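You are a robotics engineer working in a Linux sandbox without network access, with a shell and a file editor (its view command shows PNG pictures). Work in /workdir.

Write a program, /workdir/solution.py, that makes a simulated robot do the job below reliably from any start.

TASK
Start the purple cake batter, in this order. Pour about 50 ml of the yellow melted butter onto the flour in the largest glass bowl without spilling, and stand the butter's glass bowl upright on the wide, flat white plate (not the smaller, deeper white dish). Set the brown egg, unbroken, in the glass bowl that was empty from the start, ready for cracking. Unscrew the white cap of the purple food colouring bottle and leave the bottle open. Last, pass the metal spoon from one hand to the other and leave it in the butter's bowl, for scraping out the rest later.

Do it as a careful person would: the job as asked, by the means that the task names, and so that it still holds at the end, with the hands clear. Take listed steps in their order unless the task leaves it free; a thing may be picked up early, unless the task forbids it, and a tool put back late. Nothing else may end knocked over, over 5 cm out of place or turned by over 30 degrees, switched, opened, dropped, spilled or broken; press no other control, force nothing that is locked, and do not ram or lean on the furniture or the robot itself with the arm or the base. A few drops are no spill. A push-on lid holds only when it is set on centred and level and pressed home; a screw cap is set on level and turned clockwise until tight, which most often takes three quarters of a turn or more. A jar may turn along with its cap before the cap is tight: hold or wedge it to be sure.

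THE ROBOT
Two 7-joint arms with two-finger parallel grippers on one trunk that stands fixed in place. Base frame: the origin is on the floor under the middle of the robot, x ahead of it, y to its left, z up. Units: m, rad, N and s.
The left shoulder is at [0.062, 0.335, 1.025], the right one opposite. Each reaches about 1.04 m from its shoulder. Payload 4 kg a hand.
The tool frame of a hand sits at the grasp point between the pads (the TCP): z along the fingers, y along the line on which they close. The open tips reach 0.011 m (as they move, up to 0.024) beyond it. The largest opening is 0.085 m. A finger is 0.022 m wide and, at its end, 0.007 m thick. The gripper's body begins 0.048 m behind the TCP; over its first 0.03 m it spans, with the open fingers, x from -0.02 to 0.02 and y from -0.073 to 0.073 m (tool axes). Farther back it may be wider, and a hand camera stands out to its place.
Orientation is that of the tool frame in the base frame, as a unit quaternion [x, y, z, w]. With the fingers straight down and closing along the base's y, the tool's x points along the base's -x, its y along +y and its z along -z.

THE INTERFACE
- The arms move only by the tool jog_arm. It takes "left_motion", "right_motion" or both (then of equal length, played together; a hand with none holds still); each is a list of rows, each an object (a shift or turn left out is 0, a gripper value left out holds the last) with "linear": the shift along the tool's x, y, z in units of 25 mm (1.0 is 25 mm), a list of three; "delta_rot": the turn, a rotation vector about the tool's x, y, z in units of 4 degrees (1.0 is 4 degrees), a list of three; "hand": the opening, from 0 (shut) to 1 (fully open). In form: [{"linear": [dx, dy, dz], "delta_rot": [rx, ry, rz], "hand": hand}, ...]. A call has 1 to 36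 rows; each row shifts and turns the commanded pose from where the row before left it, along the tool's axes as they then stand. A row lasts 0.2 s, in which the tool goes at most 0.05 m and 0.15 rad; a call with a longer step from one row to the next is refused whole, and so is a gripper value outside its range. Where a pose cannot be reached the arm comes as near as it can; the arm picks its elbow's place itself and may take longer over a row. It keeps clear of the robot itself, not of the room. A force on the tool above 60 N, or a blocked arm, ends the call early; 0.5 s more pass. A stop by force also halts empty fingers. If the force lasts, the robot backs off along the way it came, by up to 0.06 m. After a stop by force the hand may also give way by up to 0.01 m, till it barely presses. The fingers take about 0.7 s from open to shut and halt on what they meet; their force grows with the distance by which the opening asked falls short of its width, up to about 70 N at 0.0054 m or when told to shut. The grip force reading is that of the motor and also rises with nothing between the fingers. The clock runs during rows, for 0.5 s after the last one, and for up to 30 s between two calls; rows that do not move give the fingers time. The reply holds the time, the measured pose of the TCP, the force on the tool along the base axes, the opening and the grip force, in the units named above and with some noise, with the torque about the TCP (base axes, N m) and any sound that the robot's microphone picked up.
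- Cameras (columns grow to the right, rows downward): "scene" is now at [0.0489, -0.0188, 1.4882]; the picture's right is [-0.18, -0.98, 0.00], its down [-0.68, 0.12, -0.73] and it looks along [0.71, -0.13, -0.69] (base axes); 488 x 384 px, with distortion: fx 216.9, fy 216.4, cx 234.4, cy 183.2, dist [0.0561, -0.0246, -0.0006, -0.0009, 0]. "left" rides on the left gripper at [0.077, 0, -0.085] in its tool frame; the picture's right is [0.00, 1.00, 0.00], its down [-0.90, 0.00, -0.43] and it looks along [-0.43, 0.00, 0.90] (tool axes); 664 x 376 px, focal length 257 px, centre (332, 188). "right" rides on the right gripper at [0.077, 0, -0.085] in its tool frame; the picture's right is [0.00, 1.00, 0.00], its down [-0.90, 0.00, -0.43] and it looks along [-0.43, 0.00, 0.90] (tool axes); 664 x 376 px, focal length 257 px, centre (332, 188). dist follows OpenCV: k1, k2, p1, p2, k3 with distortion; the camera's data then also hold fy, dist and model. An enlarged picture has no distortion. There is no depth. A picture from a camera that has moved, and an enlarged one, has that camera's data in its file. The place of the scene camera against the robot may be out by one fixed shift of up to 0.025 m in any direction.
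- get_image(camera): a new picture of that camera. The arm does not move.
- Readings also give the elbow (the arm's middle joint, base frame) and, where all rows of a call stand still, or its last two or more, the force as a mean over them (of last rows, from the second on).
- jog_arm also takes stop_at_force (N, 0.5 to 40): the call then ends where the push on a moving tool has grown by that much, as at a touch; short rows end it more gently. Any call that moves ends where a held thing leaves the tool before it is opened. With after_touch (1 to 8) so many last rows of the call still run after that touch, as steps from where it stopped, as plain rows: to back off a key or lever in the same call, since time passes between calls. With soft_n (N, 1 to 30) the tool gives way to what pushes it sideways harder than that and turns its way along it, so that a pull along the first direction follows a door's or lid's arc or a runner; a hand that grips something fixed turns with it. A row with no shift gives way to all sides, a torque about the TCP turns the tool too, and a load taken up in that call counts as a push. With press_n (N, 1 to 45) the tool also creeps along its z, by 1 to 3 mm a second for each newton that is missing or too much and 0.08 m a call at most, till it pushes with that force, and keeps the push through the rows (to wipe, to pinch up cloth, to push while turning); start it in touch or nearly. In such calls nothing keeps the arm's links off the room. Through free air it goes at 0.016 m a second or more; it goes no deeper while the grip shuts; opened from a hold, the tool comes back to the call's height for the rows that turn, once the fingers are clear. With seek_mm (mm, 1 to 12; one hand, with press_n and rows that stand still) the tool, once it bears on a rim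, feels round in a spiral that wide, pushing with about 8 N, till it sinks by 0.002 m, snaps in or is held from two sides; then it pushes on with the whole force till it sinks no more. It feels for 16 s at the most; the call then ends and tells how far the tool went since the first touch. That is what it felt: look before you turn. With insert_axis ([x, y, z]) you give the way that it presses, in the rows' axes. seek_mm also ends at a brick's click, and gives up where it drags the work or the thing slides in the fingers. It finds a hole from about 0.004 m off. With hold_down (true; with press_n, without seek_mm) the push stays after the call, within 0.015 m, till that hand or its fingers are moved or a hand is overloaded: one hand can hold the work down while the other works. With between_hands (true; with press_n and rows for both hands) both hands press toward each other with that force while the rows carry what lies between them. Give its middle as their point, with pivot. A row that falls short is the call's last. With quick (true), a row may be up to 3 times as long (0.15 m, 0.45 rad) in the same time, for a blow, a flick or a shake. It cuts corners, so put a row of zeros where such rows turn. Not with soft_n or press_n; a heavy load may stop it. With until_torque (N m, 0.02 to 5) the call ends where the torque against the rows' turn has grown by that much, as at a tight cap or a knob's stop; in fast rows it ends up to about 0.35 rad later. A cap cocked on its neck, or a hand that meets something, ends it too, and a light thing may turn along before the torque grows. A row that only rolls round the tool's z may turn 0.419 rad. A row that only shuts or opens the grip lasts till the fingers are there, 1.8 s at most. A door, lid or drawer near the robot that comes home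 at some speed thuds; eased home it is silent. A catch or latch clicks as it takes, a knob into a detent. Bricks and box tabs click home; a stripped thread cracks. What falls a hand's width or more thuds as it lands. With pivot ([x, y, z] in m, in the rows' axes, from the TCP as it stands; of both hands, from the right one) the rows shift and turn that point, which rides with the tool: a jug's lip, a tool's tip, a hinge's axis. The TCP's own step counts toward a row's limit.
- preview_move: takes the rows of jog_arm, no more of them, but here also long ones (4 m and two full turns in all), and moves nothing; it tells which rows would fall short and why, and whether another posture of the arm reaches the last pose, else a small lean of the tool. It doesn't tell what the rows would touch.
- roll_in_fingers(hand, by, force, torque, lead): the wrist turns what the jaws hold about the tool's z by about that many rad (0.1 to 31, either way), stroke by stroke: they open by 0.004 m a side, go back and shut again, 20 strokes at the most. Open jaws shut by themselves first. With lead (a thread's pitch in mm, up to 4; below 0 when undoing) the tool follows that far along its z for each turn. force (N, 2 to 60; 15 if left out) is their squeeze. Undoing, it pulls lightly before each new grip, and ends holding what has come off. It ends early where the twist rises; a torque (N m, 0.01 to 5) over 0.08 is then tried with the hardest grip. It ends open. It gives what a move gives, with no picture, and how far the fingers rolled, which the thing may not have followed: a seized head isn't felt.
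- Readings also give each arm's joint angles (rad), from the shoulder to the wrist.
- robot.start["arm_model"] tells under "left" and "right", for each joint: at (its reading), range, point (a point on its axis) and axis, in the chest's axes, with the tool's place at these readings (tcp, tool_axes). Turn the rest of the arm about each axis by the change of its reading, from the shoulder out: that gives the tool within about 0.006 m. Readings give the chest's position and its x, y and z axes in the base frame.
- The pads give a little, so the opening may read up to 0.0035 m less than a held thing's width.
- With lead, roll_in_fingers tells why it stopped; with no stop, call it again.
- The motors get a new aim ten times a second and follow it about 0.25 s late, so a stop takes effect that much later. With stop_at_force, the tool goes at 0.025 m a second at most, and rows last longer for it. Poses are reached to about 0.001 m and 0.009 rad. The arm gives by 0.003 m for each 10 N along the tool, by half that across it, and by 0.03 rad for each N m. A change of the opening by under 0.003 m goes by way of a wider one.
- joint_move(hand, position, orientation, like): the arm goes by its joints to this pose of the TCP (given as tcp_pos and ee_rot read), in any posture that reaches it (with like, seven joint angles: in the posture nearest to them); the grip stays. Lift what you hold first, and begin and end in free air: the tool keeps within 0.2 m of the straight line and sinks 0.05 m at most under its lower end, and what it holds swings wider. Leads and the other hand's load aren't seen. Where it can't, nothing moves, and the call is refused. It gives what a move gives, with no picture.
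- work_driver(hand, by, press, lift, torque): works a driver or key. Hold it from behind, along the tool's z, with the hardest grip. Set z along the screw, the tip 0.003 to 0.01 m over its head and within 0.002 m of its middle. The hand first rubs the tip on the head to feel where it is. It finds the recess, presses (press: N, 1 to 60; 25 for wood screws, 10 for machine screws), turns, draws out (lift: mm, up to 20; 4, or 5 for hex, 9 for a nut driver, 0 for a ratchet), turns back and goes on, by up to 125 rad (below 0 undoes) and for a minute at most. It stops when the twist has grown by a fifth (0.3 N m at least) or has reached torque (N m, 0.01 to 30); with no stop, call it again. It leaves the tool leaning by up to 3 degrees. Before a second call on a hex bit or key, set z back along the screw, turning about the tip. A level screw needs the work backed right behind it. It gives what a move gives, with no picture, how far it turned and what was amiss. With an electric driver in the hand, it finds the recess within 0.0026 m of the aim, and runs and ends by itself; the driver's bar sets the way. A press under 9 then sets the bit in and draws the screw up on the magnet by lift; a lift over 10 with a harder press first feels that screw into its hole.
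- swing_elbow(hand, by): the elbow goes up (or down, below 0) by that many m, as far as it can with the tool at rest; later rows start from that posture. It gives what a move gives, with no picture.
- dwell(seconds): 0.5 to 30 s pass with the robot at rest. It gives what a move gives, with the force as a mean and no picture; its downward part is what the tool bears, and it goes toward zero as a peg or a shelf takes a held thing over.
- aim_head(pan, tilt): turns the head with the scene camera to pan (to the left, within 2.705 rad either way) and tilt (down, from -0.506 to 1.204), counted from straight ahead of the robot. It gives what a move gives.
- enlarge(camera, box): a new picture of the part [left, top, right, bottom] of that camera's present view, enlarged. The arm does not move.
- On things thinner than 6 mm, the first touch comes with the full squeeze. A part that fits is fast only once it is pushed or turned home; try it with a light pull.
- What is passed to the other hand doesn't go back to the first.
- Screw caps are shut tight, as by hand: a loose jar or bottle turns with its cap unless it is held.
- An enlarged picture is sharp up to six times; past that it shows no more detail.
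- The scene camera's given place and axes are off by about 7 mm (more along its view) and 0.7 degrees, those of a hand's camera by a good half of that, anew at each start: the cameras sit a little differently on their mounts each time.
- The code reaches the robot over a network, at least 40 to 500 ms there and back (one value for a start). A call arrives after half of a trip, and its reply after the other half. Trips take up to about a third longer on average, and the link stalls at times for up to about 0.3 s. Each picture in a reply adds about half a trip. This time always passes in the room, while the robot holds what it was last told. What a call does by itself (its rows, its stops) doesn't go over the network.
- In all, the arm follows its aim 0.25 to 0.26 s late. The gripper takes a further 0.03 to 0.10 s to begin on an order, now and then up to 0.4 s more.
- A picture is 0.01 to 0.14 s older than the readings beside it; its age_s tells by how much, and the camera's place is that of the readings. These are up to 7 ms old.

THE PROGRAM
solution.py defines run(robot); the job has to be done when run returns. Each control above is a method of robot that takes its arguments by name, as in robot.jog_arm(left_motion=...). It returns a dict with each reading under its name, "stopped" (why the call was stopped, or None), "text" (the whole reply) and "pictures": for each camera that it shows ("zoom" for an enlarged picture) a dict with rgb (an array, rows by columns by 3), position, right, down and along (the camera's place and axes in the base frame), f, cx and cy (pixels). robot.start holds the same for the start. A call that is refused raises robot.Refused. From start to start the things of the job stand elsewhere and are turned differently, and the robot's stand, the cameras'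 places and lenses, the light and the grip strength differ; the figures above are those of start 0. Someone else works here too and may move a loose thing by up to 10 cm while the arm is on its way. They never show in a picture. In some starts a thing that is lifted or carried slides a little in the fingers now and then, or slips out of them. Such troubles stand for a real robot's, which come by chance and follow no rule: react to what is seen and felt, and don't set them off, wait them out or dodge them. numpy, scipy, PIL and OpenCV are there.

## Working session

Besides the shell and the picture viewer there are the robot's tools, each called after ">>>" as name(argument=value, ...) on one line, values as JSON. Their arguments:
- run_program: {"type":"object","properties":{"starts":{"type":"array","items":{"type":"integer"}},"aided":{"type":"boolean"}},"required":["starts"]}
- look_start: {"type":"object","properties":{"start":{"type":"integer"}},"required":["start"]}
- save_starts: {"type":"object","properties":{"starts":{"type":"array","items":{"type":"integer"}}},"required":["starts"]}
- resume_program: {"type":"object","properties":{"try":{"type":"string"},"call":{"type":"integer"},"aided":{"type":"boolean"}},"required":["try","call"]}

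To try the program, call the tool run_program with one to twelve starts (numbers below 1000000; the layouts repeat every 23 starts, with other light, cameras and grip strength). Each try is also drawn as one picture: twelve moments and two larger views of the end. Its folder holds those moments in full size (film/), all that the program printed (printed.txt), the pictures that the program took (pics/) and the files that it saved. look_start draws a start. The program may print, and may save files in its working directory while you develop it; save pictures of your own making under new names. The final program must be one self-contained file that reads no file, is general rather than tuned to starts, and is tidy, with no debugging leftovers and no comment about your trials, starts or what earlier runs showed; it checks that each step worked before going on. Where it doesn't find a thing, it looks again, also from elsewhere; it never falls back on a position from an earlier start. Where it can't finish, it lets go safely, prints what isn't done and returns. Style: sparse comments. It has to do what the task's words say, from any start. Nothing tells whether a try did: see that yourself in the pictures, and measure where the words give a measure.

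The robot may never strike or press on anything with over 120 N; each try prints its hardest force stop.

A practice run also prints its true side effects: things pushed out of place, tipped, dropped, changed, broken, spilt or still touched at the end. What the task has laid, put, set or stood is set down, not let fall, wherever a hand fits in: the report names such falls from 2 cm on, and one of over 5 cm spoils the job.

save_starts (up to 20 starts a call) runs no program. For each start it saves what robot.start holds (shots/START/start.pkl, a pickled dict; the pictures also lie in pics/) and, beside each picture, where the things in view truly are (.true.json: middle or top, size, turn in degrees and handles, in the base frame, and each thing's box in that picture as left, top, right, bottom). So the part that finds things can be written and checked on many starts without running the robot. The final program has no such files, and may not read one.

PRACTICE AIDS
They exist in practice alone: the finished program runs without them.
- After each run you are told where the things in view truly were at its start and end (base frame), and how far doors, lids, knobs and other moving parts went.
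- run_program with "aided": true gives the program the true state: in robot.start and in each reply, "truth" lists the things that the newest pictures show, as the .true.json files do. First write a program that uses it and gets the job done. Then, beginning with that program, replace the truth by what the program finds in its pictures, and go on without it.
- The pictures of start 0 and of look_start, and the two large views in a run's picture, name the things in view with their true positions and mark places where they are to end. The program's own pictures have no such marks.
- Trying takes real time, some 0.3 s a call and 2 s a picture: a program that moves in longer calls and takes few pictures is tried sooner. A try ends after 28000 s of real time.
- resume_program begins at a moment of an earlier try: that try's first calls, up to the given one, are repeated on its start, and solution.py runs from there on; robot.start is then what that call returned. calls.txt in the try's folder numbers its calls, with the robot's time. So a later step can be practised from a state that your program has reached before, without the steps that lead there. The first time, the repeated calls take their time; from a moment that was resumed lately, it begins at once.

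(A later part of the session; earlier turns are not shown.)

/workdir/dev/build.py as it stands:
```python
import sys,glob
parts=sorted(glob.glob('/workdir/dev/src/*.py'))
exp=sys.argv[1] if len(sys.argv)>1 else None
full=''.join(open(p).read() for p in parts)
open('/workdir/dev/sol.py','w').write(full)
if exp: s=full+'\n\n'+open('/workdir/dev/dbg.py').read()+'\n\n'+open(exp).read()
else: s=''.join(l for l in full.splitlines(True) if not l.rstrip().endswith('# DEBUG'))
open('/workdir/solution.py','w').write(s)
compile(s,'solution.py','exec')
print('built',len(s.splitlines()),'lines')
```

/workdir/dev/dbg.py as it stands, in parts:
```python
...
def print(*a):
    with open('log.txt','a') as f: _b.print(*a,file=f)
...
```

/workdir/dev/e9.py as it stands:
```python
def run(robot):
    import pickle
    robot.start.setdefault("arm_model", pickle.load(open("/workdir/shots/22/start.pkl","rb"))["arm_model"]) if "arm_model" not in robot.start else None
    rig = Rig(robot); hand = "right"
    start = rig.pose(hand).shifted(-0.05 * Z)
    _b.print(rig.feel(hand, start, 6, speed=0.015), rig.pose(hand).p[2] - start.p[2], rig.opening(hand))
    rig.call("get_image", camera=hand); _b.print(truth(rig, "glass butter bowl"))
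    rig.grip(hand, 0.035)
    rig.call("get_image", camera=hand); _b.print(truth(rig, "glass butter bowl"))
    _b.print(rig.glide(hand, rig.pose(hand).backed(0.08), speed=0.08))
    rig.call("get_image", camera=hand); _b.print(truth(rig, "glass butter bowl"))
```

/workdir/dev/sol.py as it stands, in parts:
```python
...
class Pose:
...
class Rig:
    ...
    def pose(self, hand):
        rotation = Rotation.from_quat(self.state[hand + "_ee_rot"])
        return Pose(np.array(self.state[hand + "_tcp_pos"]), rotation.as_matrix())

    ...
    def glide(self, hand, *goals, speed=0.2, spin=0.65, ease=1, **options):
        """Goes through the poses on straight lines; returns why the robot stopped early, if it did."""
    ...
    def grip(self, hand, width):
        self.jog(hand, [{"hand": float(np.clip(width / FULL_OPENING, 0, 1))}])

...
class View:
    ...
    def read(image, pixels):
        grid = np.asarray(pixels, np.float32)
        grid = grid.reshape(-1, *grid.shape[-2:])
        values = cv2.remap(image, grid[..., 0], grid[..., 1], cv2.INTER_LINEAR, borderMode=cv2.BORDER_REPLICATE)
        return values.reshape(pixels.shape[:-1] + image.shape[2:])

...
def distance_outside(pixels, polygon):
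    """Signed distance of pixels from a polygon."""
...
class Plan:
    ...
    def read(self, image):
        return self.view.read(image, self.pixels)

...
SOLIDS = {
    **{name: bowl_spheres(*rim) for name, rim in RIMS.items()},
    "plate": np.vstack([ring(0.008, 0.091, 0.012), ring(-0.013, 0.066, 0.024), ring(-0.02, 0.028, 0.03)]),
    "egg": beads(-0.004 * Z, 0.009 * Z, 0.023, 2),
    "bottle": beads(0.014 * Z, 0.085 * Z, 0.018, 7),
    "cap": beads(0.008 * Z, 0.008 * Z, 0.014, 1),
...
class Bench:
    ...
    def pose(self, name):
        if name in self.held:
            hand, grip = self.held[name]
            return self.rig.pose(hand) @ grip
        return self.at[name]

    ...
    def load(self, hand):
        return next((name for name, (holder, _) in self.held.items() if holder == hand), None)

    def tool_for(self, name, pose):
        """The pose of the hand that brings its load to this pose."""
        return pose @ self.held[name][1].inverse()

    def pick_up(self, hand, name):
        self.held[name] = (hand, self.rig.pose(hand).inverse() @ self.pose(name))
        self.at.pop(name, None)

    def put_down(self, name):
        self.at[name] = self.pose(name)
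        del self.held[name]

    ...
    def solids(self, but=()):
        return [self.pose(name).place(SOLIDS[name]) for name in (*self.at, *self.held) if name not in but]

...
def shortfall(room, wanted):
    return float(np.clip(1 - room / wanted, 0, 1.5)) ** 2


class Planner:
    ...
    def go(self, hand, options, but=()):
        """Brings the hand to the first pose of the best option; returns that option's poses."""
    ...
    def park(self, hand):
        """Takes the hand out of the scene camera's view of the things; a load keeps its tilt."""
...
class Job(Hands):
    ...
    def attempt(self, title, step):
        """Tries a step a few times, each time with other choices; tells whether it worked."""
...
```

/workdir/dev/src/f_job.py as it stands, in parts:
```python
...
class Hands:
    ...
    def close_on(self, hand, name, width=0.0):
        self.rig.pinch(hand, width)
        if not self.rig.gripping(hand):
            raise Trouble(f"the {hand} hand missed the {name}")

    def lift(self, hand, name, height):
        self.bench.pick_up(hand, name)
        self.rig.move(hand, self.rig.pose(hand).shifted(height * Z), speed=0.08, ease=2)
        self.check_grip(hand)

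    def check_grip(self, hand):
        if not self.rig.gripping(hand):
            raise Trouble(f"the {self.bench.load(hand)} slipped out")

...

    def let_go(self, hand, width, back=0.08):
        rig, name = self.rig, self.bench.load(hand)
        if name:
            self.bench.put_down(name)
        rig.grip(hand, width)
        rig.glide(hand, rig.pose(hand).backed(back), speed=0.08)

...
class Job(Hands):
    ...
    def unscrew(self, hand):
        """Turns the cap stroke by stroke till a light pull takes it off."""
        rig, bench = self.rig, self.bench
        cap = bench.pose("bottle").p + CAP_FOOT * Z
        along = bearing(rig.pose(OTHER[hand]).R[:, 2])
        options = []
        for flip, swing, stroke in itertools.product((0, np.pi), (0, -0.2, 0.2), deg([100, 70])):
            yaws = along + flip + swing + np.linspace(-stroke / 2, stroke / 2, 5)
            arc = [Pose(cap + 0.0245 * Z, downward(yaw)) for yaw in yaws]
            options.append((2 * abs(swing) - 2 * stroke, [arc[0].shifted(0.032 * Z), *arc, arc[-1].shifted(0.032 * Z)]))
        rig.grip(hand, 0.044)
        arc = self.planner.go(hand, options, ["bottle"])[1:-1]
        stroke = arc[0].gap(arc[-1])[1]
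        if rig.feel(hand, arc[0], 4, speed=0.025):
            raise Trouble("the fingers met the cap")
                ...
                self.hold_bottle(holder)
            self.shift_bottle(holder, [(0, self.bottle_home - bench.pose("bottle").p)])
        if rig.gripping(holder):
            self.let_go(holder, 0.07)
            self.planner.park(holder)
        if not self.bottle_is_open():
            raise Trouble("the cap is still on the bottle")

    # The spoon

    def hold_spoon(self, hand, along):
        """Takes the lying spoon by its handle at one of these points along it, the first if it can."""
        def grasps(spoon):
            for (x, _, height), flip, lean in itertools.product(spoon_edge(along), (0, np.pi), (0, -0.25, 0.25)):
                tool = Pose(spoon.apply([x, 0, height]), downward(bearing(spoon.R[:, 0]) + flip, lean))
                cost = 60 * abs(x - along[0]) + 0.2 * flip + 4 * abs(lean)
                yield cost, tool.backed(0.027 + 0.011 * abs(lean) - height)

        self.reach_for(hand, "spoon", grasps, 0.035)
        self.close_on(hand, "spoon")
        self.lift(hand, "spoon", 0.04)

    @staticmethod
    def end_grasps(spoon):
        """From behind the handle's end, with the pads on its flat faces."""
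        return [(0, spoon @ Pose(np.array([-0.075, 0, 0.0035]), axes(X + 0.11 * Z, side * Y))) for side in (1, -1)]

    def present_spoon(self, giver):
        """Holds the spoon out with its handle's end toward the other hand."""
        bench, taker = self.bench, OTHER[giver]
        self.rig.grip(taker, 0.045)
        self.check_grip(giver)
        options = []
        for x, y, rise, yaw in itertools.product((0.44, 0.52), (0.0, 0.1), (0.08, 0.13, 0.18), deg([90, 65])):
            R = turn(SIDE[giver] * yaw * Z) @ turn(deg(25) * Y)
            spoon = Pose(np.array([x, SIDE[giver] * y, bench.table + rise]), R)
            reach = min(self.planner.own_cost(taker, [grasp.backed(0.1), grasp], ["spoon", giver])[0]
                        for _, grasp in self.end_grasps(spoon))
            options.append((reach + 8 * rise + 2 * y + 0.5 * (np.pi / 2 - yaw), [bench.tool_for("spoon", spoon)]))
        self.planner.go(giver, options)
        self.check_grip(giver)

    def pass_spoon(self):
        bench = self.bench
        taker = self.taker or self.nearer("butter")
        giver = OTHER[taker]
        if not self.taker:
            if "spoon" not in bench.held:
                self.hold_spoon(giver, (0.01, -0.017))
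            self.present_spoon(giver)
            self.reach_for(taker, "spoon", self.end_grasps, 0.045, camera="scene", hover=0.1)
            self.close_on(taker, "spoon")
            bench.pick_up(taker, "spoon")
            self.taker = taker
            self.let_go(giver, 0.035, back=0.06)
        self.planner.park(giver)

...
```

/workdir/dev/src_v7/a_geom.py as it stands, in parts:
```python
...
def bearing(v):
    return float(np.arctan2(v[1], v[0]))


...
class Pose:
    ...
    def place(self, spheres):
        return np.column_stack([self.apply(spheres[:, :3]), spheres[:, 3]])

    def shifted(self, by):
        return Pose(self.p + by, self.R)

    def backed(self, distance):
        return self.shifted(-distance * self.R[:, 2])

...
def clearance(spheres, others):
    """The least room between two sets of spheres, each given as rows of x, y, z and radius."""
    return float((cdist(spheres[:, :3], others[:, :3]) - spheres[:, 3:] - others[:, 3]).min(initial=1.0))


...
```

View /workdir/dev/m.png

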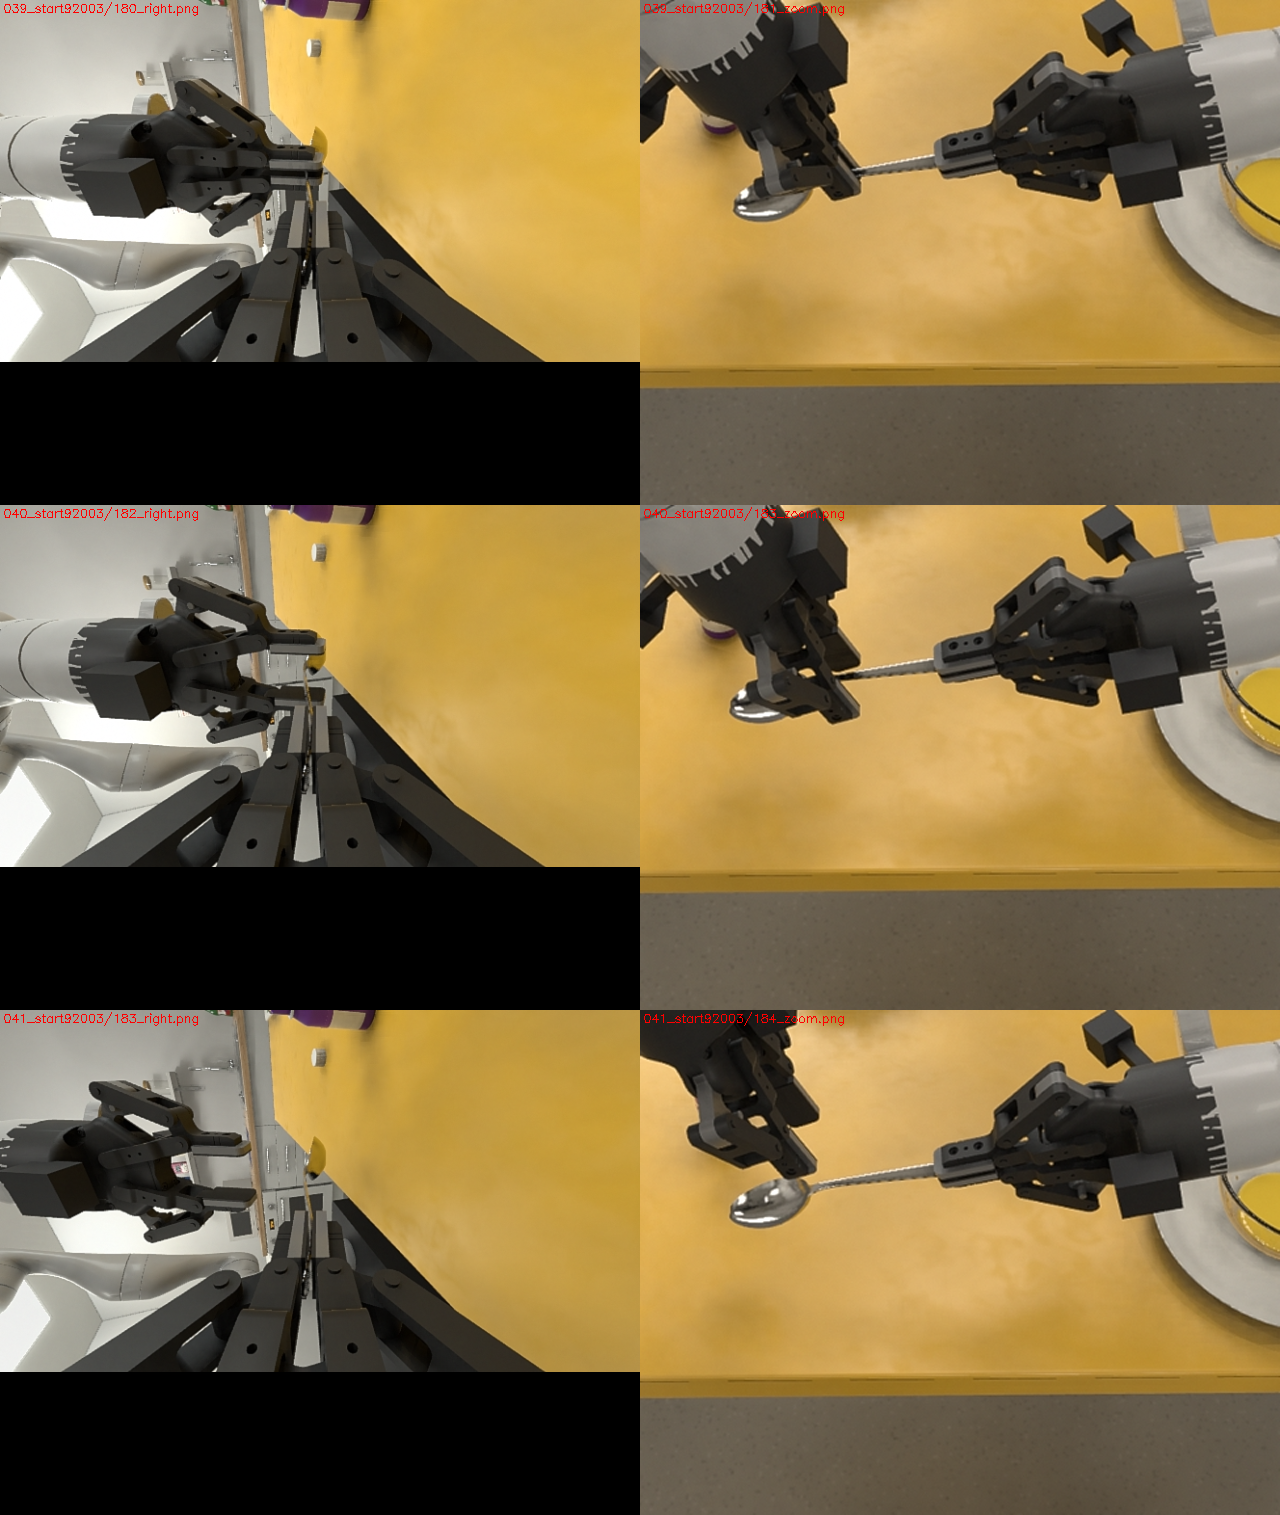

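```bash
cd /workdir/dev && cp -r src src_v8 && python3 - <<'EOF'
p='src/f_job.py'
s=open(p).read()
def rep(a,b):
    global s
    assert s.count(a)==1,a
    s=s.replace(a,b)
rep('''    # The spoon

    def hold_spoon(self, hand, along):
        """Takes the lying spoon by its handle at one of these points along it, the first if it can."""
        def grasps(spoon):
''','''    # The spoon

    def off_bare_table(self, spoon):
        """The cost of holding the spoon near the table's edge or over other things."""
        bench = self.bench
        shadow = spoon.place(SOLIDS["spoon"])
        shadow[:, 2] = bench.table + 0.02
        margin = -distance_outside(shadow[:, :2], bench.edge).max()
        free = clearance(shadow, np.vstack(bench.solids(["spoon"])))
        return 2 * shortfall(margin, 0.15) + 0.5 * shortfall(free, 0.04)

    def hold_spoon(self, hand, along):
        """Takes the lying spoon by its handle at one of these points along it, the first if it can."""
        bench = self.bench

        def grasps(spoon):
''')
rep('''        self.close_on(hand, "spoon")
        self.lift(hand, "spoon", 0.04)
''','''        self.close_on(hand, "spoon")
        bench.pick_up(hand, "spoon")
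        lifts = [(8 * inward, bench.pose("spoon").shifted(0.04 * Z + inward * X)) for inward in (0, 0.04, 0.08)]
        print("LIFTS", [round(c + self.off_bare_table(p), 2) for c, p in lifts], bench.pose("spoon").p)  # DEBUG
        self.planner.go(hand, [(cost + self.off_bare_table(spoon), [bench.tool_for("spoon", spoon)])
                               for cost, spoon in lifts])
        print("LIFTED", bench.pose("spoon").p)  # DEBUG
        self.check_grip(hand)
''')
rep('''        self.rig.grip(taker, 0.045)
        self.check_grip(giver)
        options = []
''','''        options = []
''')
rep('''            options.append((reach + 8 * rise + 2 * y + 0.5 * (np.pi / 2 - yaw), [bench.tool_for("spoon", spoon)]))
        self.planner.go(giver, options)
''','''            cost = reach + self.off_bare_table(spoon) + 8 * rise + 2 * y + 0.5 * (np.pi / 2 - yaw)
            options.append((cost, [bench.tool_for("spoon", spoon)]))
        self.planner.go(giver, options)
        print("PRESENT", bench.pose("spoon").p, np.degrees(bearing(bench.pose("spoon").R[:, 0])), self.off_bare_table(bench.pose("spoon")))  # DEBUG
''')
rep('''    def pass_spoon(self):
        bench = self.bench
''','''    def pass_spoon(self):
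        rig, bench = self.rig, self.bench
''')
rep('''        if not self.taker:
            if "spoon" not in bench.held:
                self.hold_spoon(giver, (0.01, -0.017))
''','''        if not self.taker:
            rig.grip(taker, 0.045)
            if "spoon" not in bench.held:
                self.planner.park(taker)
                self.hold_spoon(giver, (0.01, -0.017))
''')
rep('''            self.taker = taker
            self.let_go(giver, 0.035, back=0.06)
''','''            rig.grip(giver, 0.035)
            self.check_grip(taker)
            self.taker = taker
            rig.glide(giver, rig.pose(giver).backed(0.06), speed=0.08)
''')
rep('''    def let_go(self, hand, width, back=0.08):''','''    def let_go(self, hand, width):''')
rep('''rig.glide(hand, rig.pose(hand).backed(back), speed=0.08)''','''rig.glide(hand, rig.pose(hand).backed(0.08), speed=0.08)''')
rep('''        rig, name = self.rig, self.bench.load(hand)
        if name:
            self.bench.put_down(name)
''','''        rig, name = self.rig, self.bench.load(hand)
        if name:
            self.bench.put_down(name)
''')
open(p,'w').write(s)
EOF
grep -n "let_go(" src/*.py; cat dbg.py | head -60; cat e0.py; cat sumup.sh; grep -n "def place" -A4 src/a_geom.py; python3 build.py e0.py
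```

```text
src/f_job.py:197:                self.let_go(hand, width)
src/f_job.py:202:    def let_go(self, hand, width):
src/f_job.py:284:            self.let_go(hand, 0.035)
src/f_job.py:527:            self.let_go(holder, 0.07)
import builtins as _b, pickle as _pk, traceback as _tb
def print(*a):
    with open('log.txt','a') as f: _b.print(*a,file=f)
np.set_printoptions(precision=4, suppress=True, linewidth=200)
def truth(rig, name):
    for t in rig.state.get('truth', []):
        if t['name'] == name: return t
def show(rig, hand, tag=''):
    s=rig.state
    print(f"[{tag}] t={s['time_s']} {hand} p={s[hand+'_tcp_pos']} q={s[hand+'_joint angles']} F={s[hand+'_contact_force']} T={s[hand+'_torque']} open={s[hand+'_opening']} gf={s[hand+'_grip_force']} stop={s.get('stopped')}")
def extra(reply):
    return [l for l in reply['text'].split('\n') if not l.startswith(('left joints','right joints','left_','right_','time_s','chest','head pan'))]
def hop(rig, hand, goal):
    qs=rig.chain[hand].postures(goal)
    q=max(qs,key=rig.chain[hand].margin)
    rig.swing(hand,goal,q)
    show(rig,hand,'hop')
def snap(rig,cam): return View(rig.call('get_image',camera=cam)['pictures'][cam],rig.mount[cam])
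def zoom_at(rig,cam,view,p,half):
    u,v=view.project(np.array(p)); W,H=view.size; r=half/view.pixel_size(np.array(p))
    return View(rig.call('enlarge',camera=cam,box=[int(max(0,u-r*W/H)),int(max(0,v-r)),int(min(W,u+r*W/H)),int(min(H,v+r))])['pictures']['zoom'],rig.mount[cam])
def tr(rig,*names):
    for t in rig.state.get('truth',[]):
        if t['name'] in names: print('    truth',{k:v for k,v in t.items() if k!='size'})
import time as _time
_call=Rig.call
def _timed(self,name,**a):
    t=_time.time(); s=self.state['time_s']; r=_call(self,name,**a)
    with open('wall.txt','a') as f: f.write(f"{_time.strftime('%H:%M:%S')} {name} sim {self.state['time_s']-s:.1f} wall {_time.time()-t:.1f}\n")
    with open('calls.pkl','ab') as f: _pk.dump((name,a,{k:v for k,v in r.items() if k!='pictures'}),f)
    return r
Rig.call=_timed
_N={'butter':'glass butter bowl','empty':'spare glass bowl','mixing':'large glass mixing bowl','plate':'side plate','egg':'egg','bottle':'food colouring bottle','spoon':'spoon','cap':'bottle cap'}
_MID={'butter':0.0285,'empty':0.03,'mixing':0.045,'plate':0.01,'egg':0.0015,'bottle':0.048,'spoon':0.009}
_note=Bench.note
def _noted(self,name,views,near=None):
    t=_time.time(); ok=_note(self,name,views,near); T=truth(self.rig,_N[name])
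    s=f"  t={self.rig.state['time_s']} pic{_count[0]} note {name} {views[0].name} {ok}"
    if ok:
        P=self.pose(name); c=P.apply(_MID[name]*Z); s+=f" at {c} yaw {np.degrees(bearing(P.R[:,0])):.0f} tilt {np.degrees(angle_between(P.R[:,2],Z)):.1f}"
        if T: s+=f" ERR {np.round(1000*(c-T['centre']),1)}"
    if T: s+=f" true {T['centre']} yaw {T['yaw']} tilt {T['tilt']}"
    print(s); return ok
Bench.note=_noted
_count=[0]
_call2=Rig.call
def _logged(self,name,**a):
    r=_call2(self,name,**a); _count[0]+=1
    if name=='jog_arm':
        h='left' if 'left_motion' in a else 'right'; rows=a[h+'_motion']
        if 'hand' in rows[0] or r['stopped'] or 'stop_at_force' in a: show(self,h,f"{_count[0]} {'grip' if 'hand' in rows[0] else 'jog'}")
        odd=[l for l in extra(r) if l and not l.startswith('stopped in row')]
        if odd: print('   text',_count[0],odd)
    return r
Rig.call=_logged
for _n in ('survey','pour_butter','stand_bowl','set_egg','open_bottle','lay_cap','pass_spoon','leave_spoon','recover','give_up'):
    def _wrap(f,n):
        def g(self,*a):
            print(f"=== {n} t={self.rig.state['time_s']} call {_count[0]} {_time.strftime('%H:%M:%S')}")
            with open(f'state_{n}.pkl','wb') as o: _pk.dump(_state(self),o)
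for d in "$@"; do echo "${d#runs/}: $(grep -E '^(FIRST|BUTTER)' $d/log.txt | awk '{printf "%.0f ",$2}') | $(grep -E '^TOUCH' $d/log.txt | awk '{printf "%.1f ",$3*1000}') | egg $(grep -E 'grip\].* left .*open=0.04[0-3].* gf=[0-9.]+' $d/log.txt | sed -E 's/.*gf=([0-9.]+).*/\1/' | awk '$1>1{printf "%s ",$1}')| $(grep -E '^(Trying|Not done|All done|The |   text)' $d/log.txt | cut -c1-110| tr '\n' ';') | unseen: $(grep -E 'note .* False' $d/log.txt | awk '{printf "%s/%s ",$4,$5}') | big: $(grep -E '^TAKE' $d/log.txt | awk '$5>0.006{printf "%s@%s:%s ",$2,$3,$5}') $(grep -E '^PUT' $d/log.txt | awk '$3>0.01{printf "put %s:%.3f ",$2,$3}')"; done
85:    def place(self, spheres):
86-        return np.column_stack([self.apply(spheres[:, :3]), spheres[:, 3]])
87-
88-    def shifted(self, by):
89-        return Pose(self.p + by, self.R)
built 1959 lines
```

```bash
cd /workdir/dev && python3 - <<'EOF'
p='src/f_job.py'
s=open(p).read()
def rep(a,b):
    global s
    assert s.count(a)==1,a
    s=s.replace(a,b)
rep('''        if not self.taker:
            rig.grip(taker, 0.045)
''','''        if not (self.taker or bench.load(taker)):
            rig.grip(taker, 0.045)
''')
rep('''            self.taker = taker
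            rig.glide(giver, rig.pose(giver).backed(0.06), speed=0.08)
''','''            rig.glide(giver, rig.pose(giver).backed(0.06), speed=0.08)
        self.taker = taker
''')
open(p,'w').write(s)
EOF
python3 build.py e0.py; diff src_v8/f_job.py src/f_job.py
```

```text
built 1959 lines
202c202
<     def let_go(self, hand, width, back=0.08):
---
>     def let_go(self, hand, width):
207c207
<         rig.glide(hand, rig.pose(hand).backed(back), speed=0.08)
---
>         rig.glide(hand, rig.pose(hand).backed(0.08), speed=0.08)
533a534,542
>     def off_bare_table(self, spoon):
>         """The cost of holding the spoon near the table's edge or over other things."""
>         bench = self.bench
>         shadow = spoon.place(SOLIDS["spoon"])
>         shadow[:, 2] = bench.table + 0.02
>         margin = -distance_outside(shadow[:, :2], bench.edge).max()
>         free = clearance(shadow, np.vstack(bench.solids(["spoon"])))
>         return 2 * shortfall(margin, 0.15) + 0.5 * shortfall(free, 0.04)
> 
535a545,546
>         bench = self.bench
> 
544c555,561
<         self.lift(hand, "spoon", 0.04)
---
>         bench.pick_up(hand, "spoon")
>         lifts = [(8 * inward, bench.pose("spoon").shifted(0.04 * Z + inward * X)) for inward in (0, 0.04, 0.08)]
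>         print("LIFTS", [round(c + self.off_bare_table(p), 2) for c, p in lifts], bench.pose("spoon").p)  # DEBUG
>         self.planner.go(hand, [(cost + self.off_bare_table(spoon), [bench.tool_for("spoon", spoon)])
>                                for cost, spoon in lifts])
>         print("LIFTED", bench.pose("spoon").p)  # DEBUG
>         self.check_grip(hand)
554,555d570
<         self.rig.grip(taker, 0.045)
<         self.check_grip(giver)
562c577,578
<             options.append((reach + 8 * rise + 2 * y + 0.5 * (np.pi / 2 - yaw), [bench.tool_for("spoon", spoon)]))
---
>             cost = reach + self.off_bare_table(spoon) + 8 * rise + 2 * y + 0.5 * (np.pi / 2 - yaw)
>             options.append((cost, [bench.tool_for("spoon", spoon)]))
563a580
>         print("PRESENT", bench.pose("spoon").p, np.degrees(bearing(bench.pose("spoon").R[:, 0])), self.off_bare_table(bench.pose("spoon")))  # DEBUG
567c584
<         bench = self.bench
---
>         rig, bench = self.rig, self.bench
570c587,588
<         if not self.taker:
---
>         if not (self.taker or bench.load(taker)):
>             rig.grip(taker, 0.045)
571a590
>                 self.planner.park(taker)
577,578c596,599
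<             self.taker = taker
<             self.let_go(giver, 0.035, back=0.06)
---
>             rig.grip(giver, 0.035)
>             self.check_grip(taker)
>             rig.glide(giver, rig.pose(giver).backed(0.06), speed=0.08)
>         self.taker = taker
```

>>> run_program(starts=[92023,92021,92020,92003,92016,92022], aided=true)

```text
start 92023: the program ran to its end; ended at 362 s after 168 calls; force stops 0; side effects: none; picture: runs/042_start92023/film.png
truly, at the start (base frame, m): glass butter bowl middle [0.72, -0.375, 0.878], turned -65.0 degrees; large glass mixing bowl middle [0.823, -0.092, 0.895], turned 104.0 degrees; side plate middle [0.488, -0.359, 0.86], turned -71.0 degrees; egg middle [0.562, 0.322, 0.878], turned -130.0 degrees; spare glass bowl middle [0.664, 0.166, 0.88], turned 97.0 degrees; food colouring bottle middle [0.543, 0.071, 0.898], turned -150.0 degrees; spoon middle [0.42, -0.106, 0.859], turned 4.0 degrees; bottle cap middle [0.543, 0.071, 0.941], turned -150.0 degrees
truly, at the end (base frame, m): glass butter bowl middle [0.49, -0.36, 0.885], turned -55.0 degrees; large glass mixing bowl middle [0.823, -0.092, 0.895], turned 104.0 degrees; side plate middle [0.488, -0.359, 0.86], turned -71.0 degrees; egg middle [0.635, 0.156, 0.877], turned -95.0 degrees; spare glass bowl middle [0.664, 0.166, 0.88], turned 97.0 degrees; food colouring bottle middle [0.542, 0.071, 0.898], turned -151.0 degrees; spoon middle [0.463, -0.403, 0.907], turned 63.0 degrees
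truly, parts that move: kitchen scale tare button slides from 0 (shut) to 2 (open) mm: -0 at the start, -0 to -0 on the way, -0 at the end; fast button slides from 0 (shut) to 3 (open) mm: -0 at the start, -0 to -0 on the way, -0 at the end; slow button slides from 0 (shut) to 3 (open) mm: -0 at the start, -0 to -0 on the way, -0 at the end; kitchen timer dial turns from 0 (shut) to 355 (open) degrees: 0 at the start, 0 to 0 on the way, 0 at the end

start 92021: the program ran to its end; ended at 365 s after 174 calls; force stops 0; side effects: none; picture: runs/042_start92021/film.png
truly, at the start (base frame, m): glass butter bowl middle [0.703, -0.231, 0.878], turned 127.0 degrees; large glass mixing bowl middle [0.75, 0.001, 0.895], turned -90.0 degrees; side plate middle [0.442, -0.434, 0.86], turned -12.0 degrees; egg middle [0.381, 0.366, 0.878], turned 115.0 degrees; spare glass bowl middle [0.642, 0.326, 0.88], turned -92.0 degrees; food colouring bottle middle [0.448, -0.1, 0.898], turned 158.0 degrees; spoon middle [0.331, 0.069, 0.859], turned -97.0 degrees; bottle cap middle [0.448, -0.1, 0.941], turned 158.0 degrees
truly, at the end (base frame, m): glass butter bowl middle [0.441, -0.434, 0.885], turned 128.0 degrees; large glass mixing bowl middle [0.75, 0.001, 0.895], turned -90.0 degrees; side plate middle [0.442, -0.434, 0.86], turned -12.0 degrees; egg middle [0.671, 0.318, 0.877], turned 80.0 degrees; spare glass bowl middle [0.642, 0.326, 0.88], turned -92.0 degrees; food colouring bottle middle [0.448, -0.1, 0.898], turned 157.0 degrees; spoon middle [0.405, -0.468, 0.907], turned 46.0 degrees; kitchen scale middle [0.705, 0.66, 0.859], turned -90.0 degrees
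truly, parts that move: kitchen scale tare button slides from 0 (shut) to 2 (open) mm: -0 at the start, -0 to -0 on the way, -0 at the end; fast button slides from 0 (shut) to 3 (open) mm: -0 at the start, -0 to -0 on the way, -0 at the end; slow button slides from 0 (shut) to 3 (open) mm: -0 at the start, -0 to -0 on the way, -0 at the end; kitchen timer dial turns from 0 (shut) to 355 (open) degrees: 0 at the start, 0 to 0 on the way, 0 at the end

start 92020: the program ran to its end; ended at 344 s after 169 calls; force stops 0; side effects: none; picture: runs/042_start92020/film.png
truly, at the start (base frame, m): glass butter bowl middle [0.781, -0.302, 0.878], turned -75.0 degrees; large glass mixing bowl middle [0.723, -0.031, 0.895], turned 12.0 degrees; side plate middle [0.542, -0.301, 0.86], turned 179.0 degrees; egg middle [0.458, 0.317, 0.878], turned 17.0 degrees; spare glass bowl middle [0.672, 0.359, 0.88], turned 1.0 degrees; food colouring bottle middle [0.539, 0.053, 0.898], turned -166.0 degrees; spoon middle [0.401, -0.073, 0.859], turned -55.0 degrees; bottle cap middle [0.539, 0.053, 0.941], turned -166.0 degrees
truly, at the end (base frame, m): glass butter bowl middle [0.544, -0.303, 0.885], turned -62.0 degrees; large glass mixing bowl middle [0.723, -0.031, 0.895], turned 12.0 degrees; side plate middle [0.542, -0.301, 0.86], turned 179.0 degrees; egg middle [0.663, 0.35, 0.881], turned 20.0 degrees; spare glass bowl middle [0.672, 0.359, 0.88], turned 1.0 degrees; food colouring bottle middle [0.538, 0.054, 0.898], turned -167.0 degrees; spoon middle [0.507, -0.336, 0.908], turned 46.0 degrees
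truly, parts that move: kitchen scale tare button slides from 0 (shut) to 2 (open) mm: -0 at the start, -0 to -0 on the way, -0 at the end; fast button slides from 0 (shut) to 3 (open) mm: -0 at the start, -0 to -0 on the way, -0 at the end; slow button slides from 0 (shut) to 3 (open) mm: -0 at the start, -0 to -0 on the way, -0 at the end; kitchen timer dial turns from 0 (shut) to 355 (open) degrees: 0 at the start, 0 to 0 on the way, 0 at the end

start 92003: the program ran to its end; ended at 305 s after 170 calls; force stops 0; side effects: none; picture: runs/042_start92003/film.png
truly, at the start (base frame, m): glass butter bowl middle [0.74, -0.199, 0.878], turned 48.0 degrees; large glass mixing bowl middle [0.8, 0.001, 0.895], turned -90.0 degrees; side plate middle [0.468, -0.31, 0.86], turned -10.0 degrees; egg middle [0.532, 0.022, 0.878], turned 106.0 degrees; spare glass bowl middle [0.668, 0.344, 0.88], turned 57.0 degrees; food colouring bottle middle [0.566, 0.116, 0.898], turned -168.0 degrees; spoon middle [0.434, -0.051, 0.859], turned -77.0 degrees; bottle cap middle [0.566, 0.116, 0.941], turned -168.0 degrees
truly, at the end (base frame, m): glass butter bowl middle [0.47, -0.312, 0.885], turned 63.0 degrees; large glass mixing bowl middle [0.8, 0.001, 0.895], turned -90.0 degrees; side plate middle [0.468, -0.31, 0.86], turned -10.0 degrees; egg middle [0.672, 0.313, 0.878], turned 143.0 degrees; spare glass bowl middle [0.668, 0.343, 0.88], turned 57.0 degrees; food colouring bottle middle [0.566, 0.117, 0.898], turned -166.0 degrees; spoon middle [0.446, -0.355, 0.907], turned 63.0 degrees
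truly, parts that move: kitchen scale tare button slides from 0 (shut) to 2 (open) mm: -0 at the start, -0 to -0 on the way, -0 at the end; kitchen timer dial turns from 0 (shut) to 355 (open) degrees: 0 at the start, 0 to 0 on the way, 0 at the end

start 92016: the program ran to its end; ended at 314 s after 167 calls; force stops 0; side effects: none; picture: runs/042_start92016/film.png
truly, at the start (base frame, m): glass butter bowl middle [0.787, -0.237, 0.878], turned -16.0 degrees; large glass mixing bowl middle [0.822, 0.028, 0.895], turned 84.0 degrees; side plate middle [0.52, -0.291, 0.86], turned 130.0 degrees; egg middle [0.368, 0.087, 0.878], turned 174.0 degrees; spare glass bowl middle [0.682, 0.385, 0.88], turned -38.0 degrees; food colouring bottle middle [0.593, -0.081, 0.898], turned -108.0 degrees; spoon middle [0.452, 0.242, 0.859], turned 13.0 degrees; bottle cap middle [0.593, -0.081, 0.941], turned -108.0 degrees
truly, at the end (base frame, m): glass butter bowl middle [0.52, -0.293, 0.885], turned -32.0 degrees; large glass mixing bowl middle [0.822, 0.028, 0.895], turned 84.0 degrees; side plate middle [0.52, -0.291, 0.86], turned 130.0 degrees; egg middle [0.67, 0.414, 0.878], turned -174.0 degrees; spare glass bowl middle [0.682, 0.385, 0.88], turned -39.0 degrees; food colouring bottle middle [0.594, -0.081, 0.898], turned -108.0 degrees; spoon middle [0.494, -0.335, 0.907], turned 62.0 degrees
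truly, parts that move: kitchen scale tare button slides from 0 (shut) to 2 (open) mm: -0 at the start, -0 to -0 on the way, -0 at the end; kitchen timer dial turns from 0 (shut) to 355 (open) degrees: 0 at the start, 0 to 0 on the way, 0 at the end; fast button slides from 0 (shut) to 3 (open) mm: -0 at the start, -0 to -0 on the way, -0 at the end; slow button slides from 0 (shut) to 3 (open) mm: -0 at the start, -0 to -0 on the way, -0 at the end

start 92022: the program ran to its end; ended at 328 s after 168 calls; force stops 0; side effects: none; picture: runs/042_start92022/film.png
truly, at the start (base frame, m): glass butter bowl middle [0.742, -0.392, 0.878], turned 121.0 degrees; large glass mixing bowl middle [0.738, -0.071, 0.895], turned -6.0 degrees; side plate middle [0.48, -0.462, 0.86], turned 90.0 degrees; egg middle [0.384, 0.227, 0.878], turned -132.0 degrees; spare glass bowl middle [0.664, 0.179, 0.88], turned 76.0 degrees; food colouring bottle middle [0.433, -0.08, 0.898], turned -84.0 degrees; spoon middle [0.52, 0.069, 0.859], turned -100.0 degrees; bottle cap middle [0.433, -0.08, 0.941], turned -84.0 degrees
truly, at the end (base frame, m): glass butter bowl middle [0.483, -0.464, 0.885], turned 135.0 degrees; large glass mixing bowl middle [0.738, -0.071, 0.895], turned -6.0 degrees; side plate middle [0.48, -0.462, 0.86], turned 90.0 degrees; egg middle [0.669, 0.208, 0.877], turned -171.0 degrees; spare glass bowl middle [0.664, 0.179, 0.88], turned 76.0 degrees; food colouring bottle middle [0.431, -0.081, 0.898], turned -85.0 degrees; spoon middle [0.448, -0.499, 0.907], turned 47.0 degrees
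truly, parts that move: kitchen scale tare button slides from 0 (shut) to 2 (open) mm: -0 at the start, -0 to -0 on the way, -0 at the end; fast button slides from 0 (shut) to 3 (open) mm: -0 at the start, -0 to -0 on the way, -0 at the end; slow button slides from 0 (shut) to 3 (open) mm: -0 at the start, -0 to -0 on the way, -0 at the end; kitchen timer dial turns from 0 (shut) to 355 (open) degrees: 0 at the start, 0 to 0 on the way, 0 at the end
```

```bash
cd /workdir && bash dev/sumup.sh runs/042_* ; for d in runs/042_*; do echo $d; sed -n '/=== pass_spoon/,$p' $d/log.txt | grep -E "^(LIFT|PRESENT|PLAN|Poured|Trying)" | tr '\n' ';' | cut -c1-520; echo; done
```

```text
042_start92003: 80 77 27  | -1.0 0.4 -0.6 -2.8  | egg 17.4 | All done.; | unseen:  | big:  
042_start92016: 79 69 27  | 0.5 0.6 -0.4 -5.0  | egg 11.8 | All done.; | unseen: empty/scene  | big:  
042_start92020: 80 78 27  | -0.4 0.4 -0.4 -2.4  | egg 10.0 | All done.; | unseen: butter/scene  | big:  
042_start92021: 81 79 28  | 0.6 0.4 -0.6 -1.6  | egg 10.0 | All done.; | unseen: plate/right  | big:  
042_start92022: 80 81 29  | -1.0 0.3 -0.4 -2.4  | egg 11.2 | All done.; | unseen: spoon/left  | big:  
042_start92023: 81 81 26  | -0.5 0.4 -0.2 -5.1  | egg 11.5 | All done.; | unseen:  | big:  
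runs/042_start92003
PLAN left 12 5 0.0 1;LIFTS [0.63, 0.5, 0.64] [ 0.4346 -0.0548  0.85  ];PLAN left 3 3 0.55 3;LIFTED [ 0.4746 -0.0548  0.8897];PLAN left 24 5 0.73 3;PRESENT [0.5203 0.0002 0.9304] 89.87866385552931 0.03847699075226649;PLAN right 2 2 0.0 1;PLAN left 1 1 0.0 1;PLAN right 13 13 0.22 3;PLAN right 1 1 0.42 3;

runs/042_start92016
PLAN left 12 4 0.0 1;LIFTS [1.52, 1.05, 0.87] [0.4552 0.2418 0.85  ];PLAN left 3 3 0.92 3;LIFTED [0.5357 0.2414 0.89  ];PLAN left 24 4 0.69 3;PRESENT [ 0.5197 -0.0002  0.9297] 89.8105668128581 0.0;PLAN right 2 2 1.18 1;PLAN left 1 1 0.0 1;PLAN right 13 12 0.19 3;PLAN right 1 1 0.5 1;

runs/042_start92020
PLAN left 12 10 0.0 1;LIFTS [1.94, 1.35, 1.05] [ 0.4022 -0.0739  0.85  ];PLAN left 3 3 1.1 3;LIFTED [ 0.4819 -0.0752  0.8892];PLAN left 24 4 1.3 3;PRESENT [0.4393 0.0007 0.9301] 89.8220032413308 0.3092769821656721;PLAN right 2 2 0.23 1;PLAN left 1 1 0.0 1;PLAN right 13 12 0.66 3;PLAN right 1 1 0.79 1;

runs/042_start92021
PLAN left 12 4 0.0 1;LIFTS [1.49, 1.03, 0.86] [0.3308 0.0677 0.85  ];PLAN left 3 3 0.91 3;LIFTED [0.4094 0.0679 0.8902];PLAN left 24 4 1.04 4;PRESENT [0.5209 0.0008 0.9305] 89.88358549720805 0.0;PLAN right 2 2 0.0 1;PLAN left 1 1 0.0 1;PLAN right 13 13 0.32 3;PLAN right 1 1 0.05 3;

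runs/042_start92022
PLAN left 12 4 0.0 1;LIFTS [0.0, 0.42, 1.38] [0.5206 0.0664 0.85  ];PLAN left 3 3 0.05 3;LIFTED [0.5208 0.0659 0.8891];PLAN left 24 4 1.04 4;PRESENT [0.5189 0.0006 0.9305] 89.84660173908996 0.0;PLAN right 2 2 0.0 1;PLAN left 1 1 0.0 1;PLAN right 13 13 0.32 3;PLAN right 1 1 0.05 3;

runs/042_start92023
PLAN left 12 4 0.0 1;LIFTS [2.44, 1.72, 1.29] [ 0.4222 -0.1062  0.85  ];PLAN left 3 3 1.34 3;LIFTED [ 0.5035 -0.1061  0.8896];PLAN left 24 6 0.99 3;PRESENT [ 0.4395 -0.0004  0.9305] 89.83816976465069 0.3063004316898823;PLAN right 2 2 0.0 1;PLAN left 1 1 0.0 1;PLAN right 13 13 0.19 3;PLAN right 1 1 0.5 1;
```

```bash
cd /workdir/dev && sed -n 60,100p dbg.py; ls -t e*.py | head -5; cat $(ls -t e*.py | head -1); grep -n "=== pass_spoon" ../runs/042_start92023/log.txt ../runs/042_start92016/log.txt
```

```text
            with open(f'state_{n}.pkl','wb') as o: _pk.dump(_state(self),o)
            return f(self,*a)
        return g
    setattr(Job,_n,_wrap(getattr(Job,_n),_n))
_grip=Rig.grip
def _grip2(self,hand,width):
    self.__dict__.setdefault('asked',{})[hand]=width; _grip(self,hand,width)
Rig.grip=_grip2
def _state(job):
    b=job.bench; P=lambda p:(p.p.tolist(),p.R.tolist())
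    return dict(call=_count[0],table=float(b.table),mounts={k:P(v) for k,v in b.mounts.items()},at={k:P(v) for k,v in b.at.items()},held={k:(v[0],P(v[1])) for k,v in b.held.items()},capped=b.capped,
        clutter=b.clutter.round(3).tolist(),edge=None if b.edge is None else b.edge.tolist(),
        job={k:(v.tolist() if isinstance(v,np.ndarray) else v) for k,v in job.__dict__.items() if k not in('rig','bench','planner')})
def run(robot):
    try: Job(robot).do()
    except Exception: print(_tb.format_exc()); raise
e9.py
e8.py
e0.py
e7.py
errs.py
def run(robot):
    import pickle
    robot.start.setdefault("arm_model", pickle.load(open("/workdir/shots/22/start.pkl","rb"))["arm_model"]) if "arm_model" not in robot.start else None
    rig = Rig(robot); hand = "right"
    start = rig.pose(hand).shifted(-0.05 * Z)
    _b.print(rig.feel(hand, start, 6, speed=0.015), rig.pose(hand).p[2] - start.p[2], rig.opening(hand))
    rig.call("get_image", camera=hand); _b.print(truth(rig, "glass butter bowl"))
    rig.grip(hand, 0.035)
    rig.call("get_image", camera=hand); _b.print(truth(rig, "glass butter bowl"))
    _b.print(rig.glide(hand, rig.pose(hand).backed(0.08), speed=0.08))
    rig.call("get_image", camera=hand); _b.print(truth(rig, "glass butter bowl"))
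../runs/042_start92023/log.txt:116:=== pass_spoon t=283.0 call 129 09:44:46
../runs/042_start92016/log.txt:116:=== pass_spoon t=252.3 call 129 09:44:20
```

```bash
cd /workdir/dev && cat > e10.py <<'EOF'
def run(robot):
    S = pickle_load("/workdir/runs/042_start92023/state_pass_spoon.pkl")
    if "arm_model" not in robot.start:
        robot.start["arm_model"] = pickle_load("/workdir/shots/22/start.pkl")["arm_model"]
    job = Job(robot); b = job.bench; P = lambda v: Pose(np.array(v[0]), np.array(v[1]))
    b.table, b.capped = S["table"], S["capped"]
    b.mounts = {k: P(v) for k, v in S["mounts"].items()}; b.at = {k: P(v) for k, v in S["at"].items()}
    b.clutter, b.edge = np.array(S["clutter"]), np.array(S["edge"])
    job.__dict__.update({k: np.array(v) if isinstance(v, list) else v for k, v in S["job"].items()})
    real, done = job.close_on, []
    def weak(hand, name, width=0.0):
        real(hand, name, width)
        if hand == "right" and not done:
            done.append(1); job.rig.grip(hand, 0.03)
    job.close_on = weak
    ok = job.attempt("pass", job.pass_spoon) and job.attempt("leave", job.leave_spoon)
    _b.print("ok", ok, job.taker)
def pickle_load(p): return _pk.load(open(p, "rb"))
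EOF
python3 build.py e10.py
```

```text
built 1977 lines
```

>>> resume_program(try="042_start92023", call=129, aided=true)

```text
start 92023: the program crashed; ended at 284 s after 0 calls; force stops 0; side effects: none; picture: runs/043_start92023/film.png
truly, at the start (base frame, m): glass butter bowl middle [0.72, -0.375, 0.878], turned -65.0 degrees; large glass mixing bowl middle [0.823, -0.092, 0.895], turned 104.0 degrees; side plate middle [0.488, -0.359, 0.86], turned -71.0 degrees; egg middle [0.562, 0.322, 0.878], turned -130.0 degrees; spare glass bowl middle [0.664, 0.166, 0.88], turned 97.0 degrees; food colouring bottle middle [0.543, 0.071, 0.898], turned -150.0 degrees; spoon middle [0.42, -0.106, 0.859], turned 4.0 degrees; bottle cap middle [0.543, 0.071, 0.941], turned -150.0 degrees
truly, at the end (base frame, m): glass butter bowl middle [0.49, -0.36, 0.885], turned -55.0 degrees; large glass mixing bowl middle [0.823, -0.092, 0.895], turned 104.0 degrees; side plate middle [0.488, -0.359, 0.86], turned -71.0 degrees; egg middle [0.635, 0.156, 0.877], turned -95.0 degrees; spare glass bowl middle [0.664, 0.166, 0.88], turned 97.0 degrees; food colouring bottle middle [0.542, 0.071, 0.898], turned -151.0 degrees; spoon middle [0.42, -0.106, 0.859], turned 4.0 degrees; kitchen scale tare button middle [0.669, 0.555, 0.869], slid to -0.0 (shut 0.0, open 0.002)
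truly, parts that move: kitchen scale tare button slides from 0 (shut) to 2 (open) mm: -0 at the start, -0 to -0 on the way, -0 at the end; fast button slides from 0 (shut) to 3 (open) mm: -0 at the start, -0 to -0 on the way, -0 at the end; slow button slides from 0 (shut) to 3 (open) mm: -0 at the start, -0 to -0 on the way, -0 at the end; kitchen timer dial turns from 0 (shut) to 355 (open) degrees: 0 at the start, 0 to 0 on the way, 0 at the end
Traceback (most recent call last):
  File "solution.py", line 1975, in run
    ok = job.attempt("pass", job.pass_spoon) and job.attempt("leave", job.leave_spoon)
         ~~~~~~~~~~~^^^^^^^^^^^^^^^^^^^^^^^^
  File "solution.py", line 1857, in attempt
    step()
    ~~~~^^
  File "solution.py", line 1942, in g
    with open(f'state_{n}.pkl','wb') as o: _pk.dump(_state(self),o)
                                           ~~~~~~~~^^^^^^^^^^^^^^^^
AttributeError: Can't get local object 'run.<locals>.weak'
```

```bash
cd /workdir/dev && python3 build.py && cp ../solution.py final_v5.py; d=$(ls -d ../runs/043_*); grep -E "^(===|LIFT|PRESENT|Trying|  t=.*spoon)" $d/log.txt | cut -c1-170
```

```text
built 1868 lines
=== pass_spoon t=284.1 call 0 10:24:53
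```

```bash
cd /workdir/dev && python3 - <<'EOF'
s=open('e10.py').read()
s=s.replace("real, done = job.close_on, []","real, done = Job.close_on, []").replace("def weak(hand, name, width=0.0):","def weak(self, hand, name, width=0.0):").replace("real(hand, name, width)","real(self, hand, name, width)").replace("job.close_on = weak","Job.close_on = weak")
open('e10.py','w').write(s)
EOF
python3 build.py e10.py
```

```text
built 1977 lines
```

>>> resume_program(try="042_start92023", call=129, aided=true)

```text
start 92023: the program ran to its end; ended at 423 s after 74 calls; force stops 0; side effects: none; picture: runs/044_start92023/film.png
truly, at the start (base frame, m): glass butter bowl middle [0.72, -0.375, 0.878], turned -65.0 degrees; large glass mixing bowl middle [0.823, -0.092, 0.895], turned 104.0 degrees; side plate middle [0.488, -0.359, 0.86], turned -71.0 degrees; egg middle [0.562, 0.322, 0.878], turned -130.0 degrees; spare glass bowl middle [0.664, 0.166, 0.88], turned 97.0 degrees; food colouring bottle middle [0.543, 0.071, 0.898], turned -150.0 degrees; spoon middle [0.42, -0.106, 0.859], turned 4.0 degrees; bottle cap middle [0.543, 0.071, 0.941], turned -150.0 degrees
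truly, at the end (base frame, m): glass butter bowl middle [0.49, -0.36, 0.885], turned -55.0 degrees; large glass mixing bowl middle [0.823, -0.092, 0.895], turned 104.0 degrees; side plate middle [0.488, -0.359, 0.86], turned -71.0 degrees; egg middle [0.635, 0.156, 0.877], turned -95.0 degrees; spare glass bowl middle [0.664, 0.166, 0.88], turned 97.0 degrees; food colouring bottle middle [0.542, 0.071, 0.898], turned -151.0 degrees; spoon middle [0.463, -0.403, 0.907], turned 63.0 degrees
truly, parts that move: kitchen scale tare button slides from 0 (shut) to 2 (open) mm: -0 at the start, -0 to -0 on the way, -0 at the end
ok True right
```

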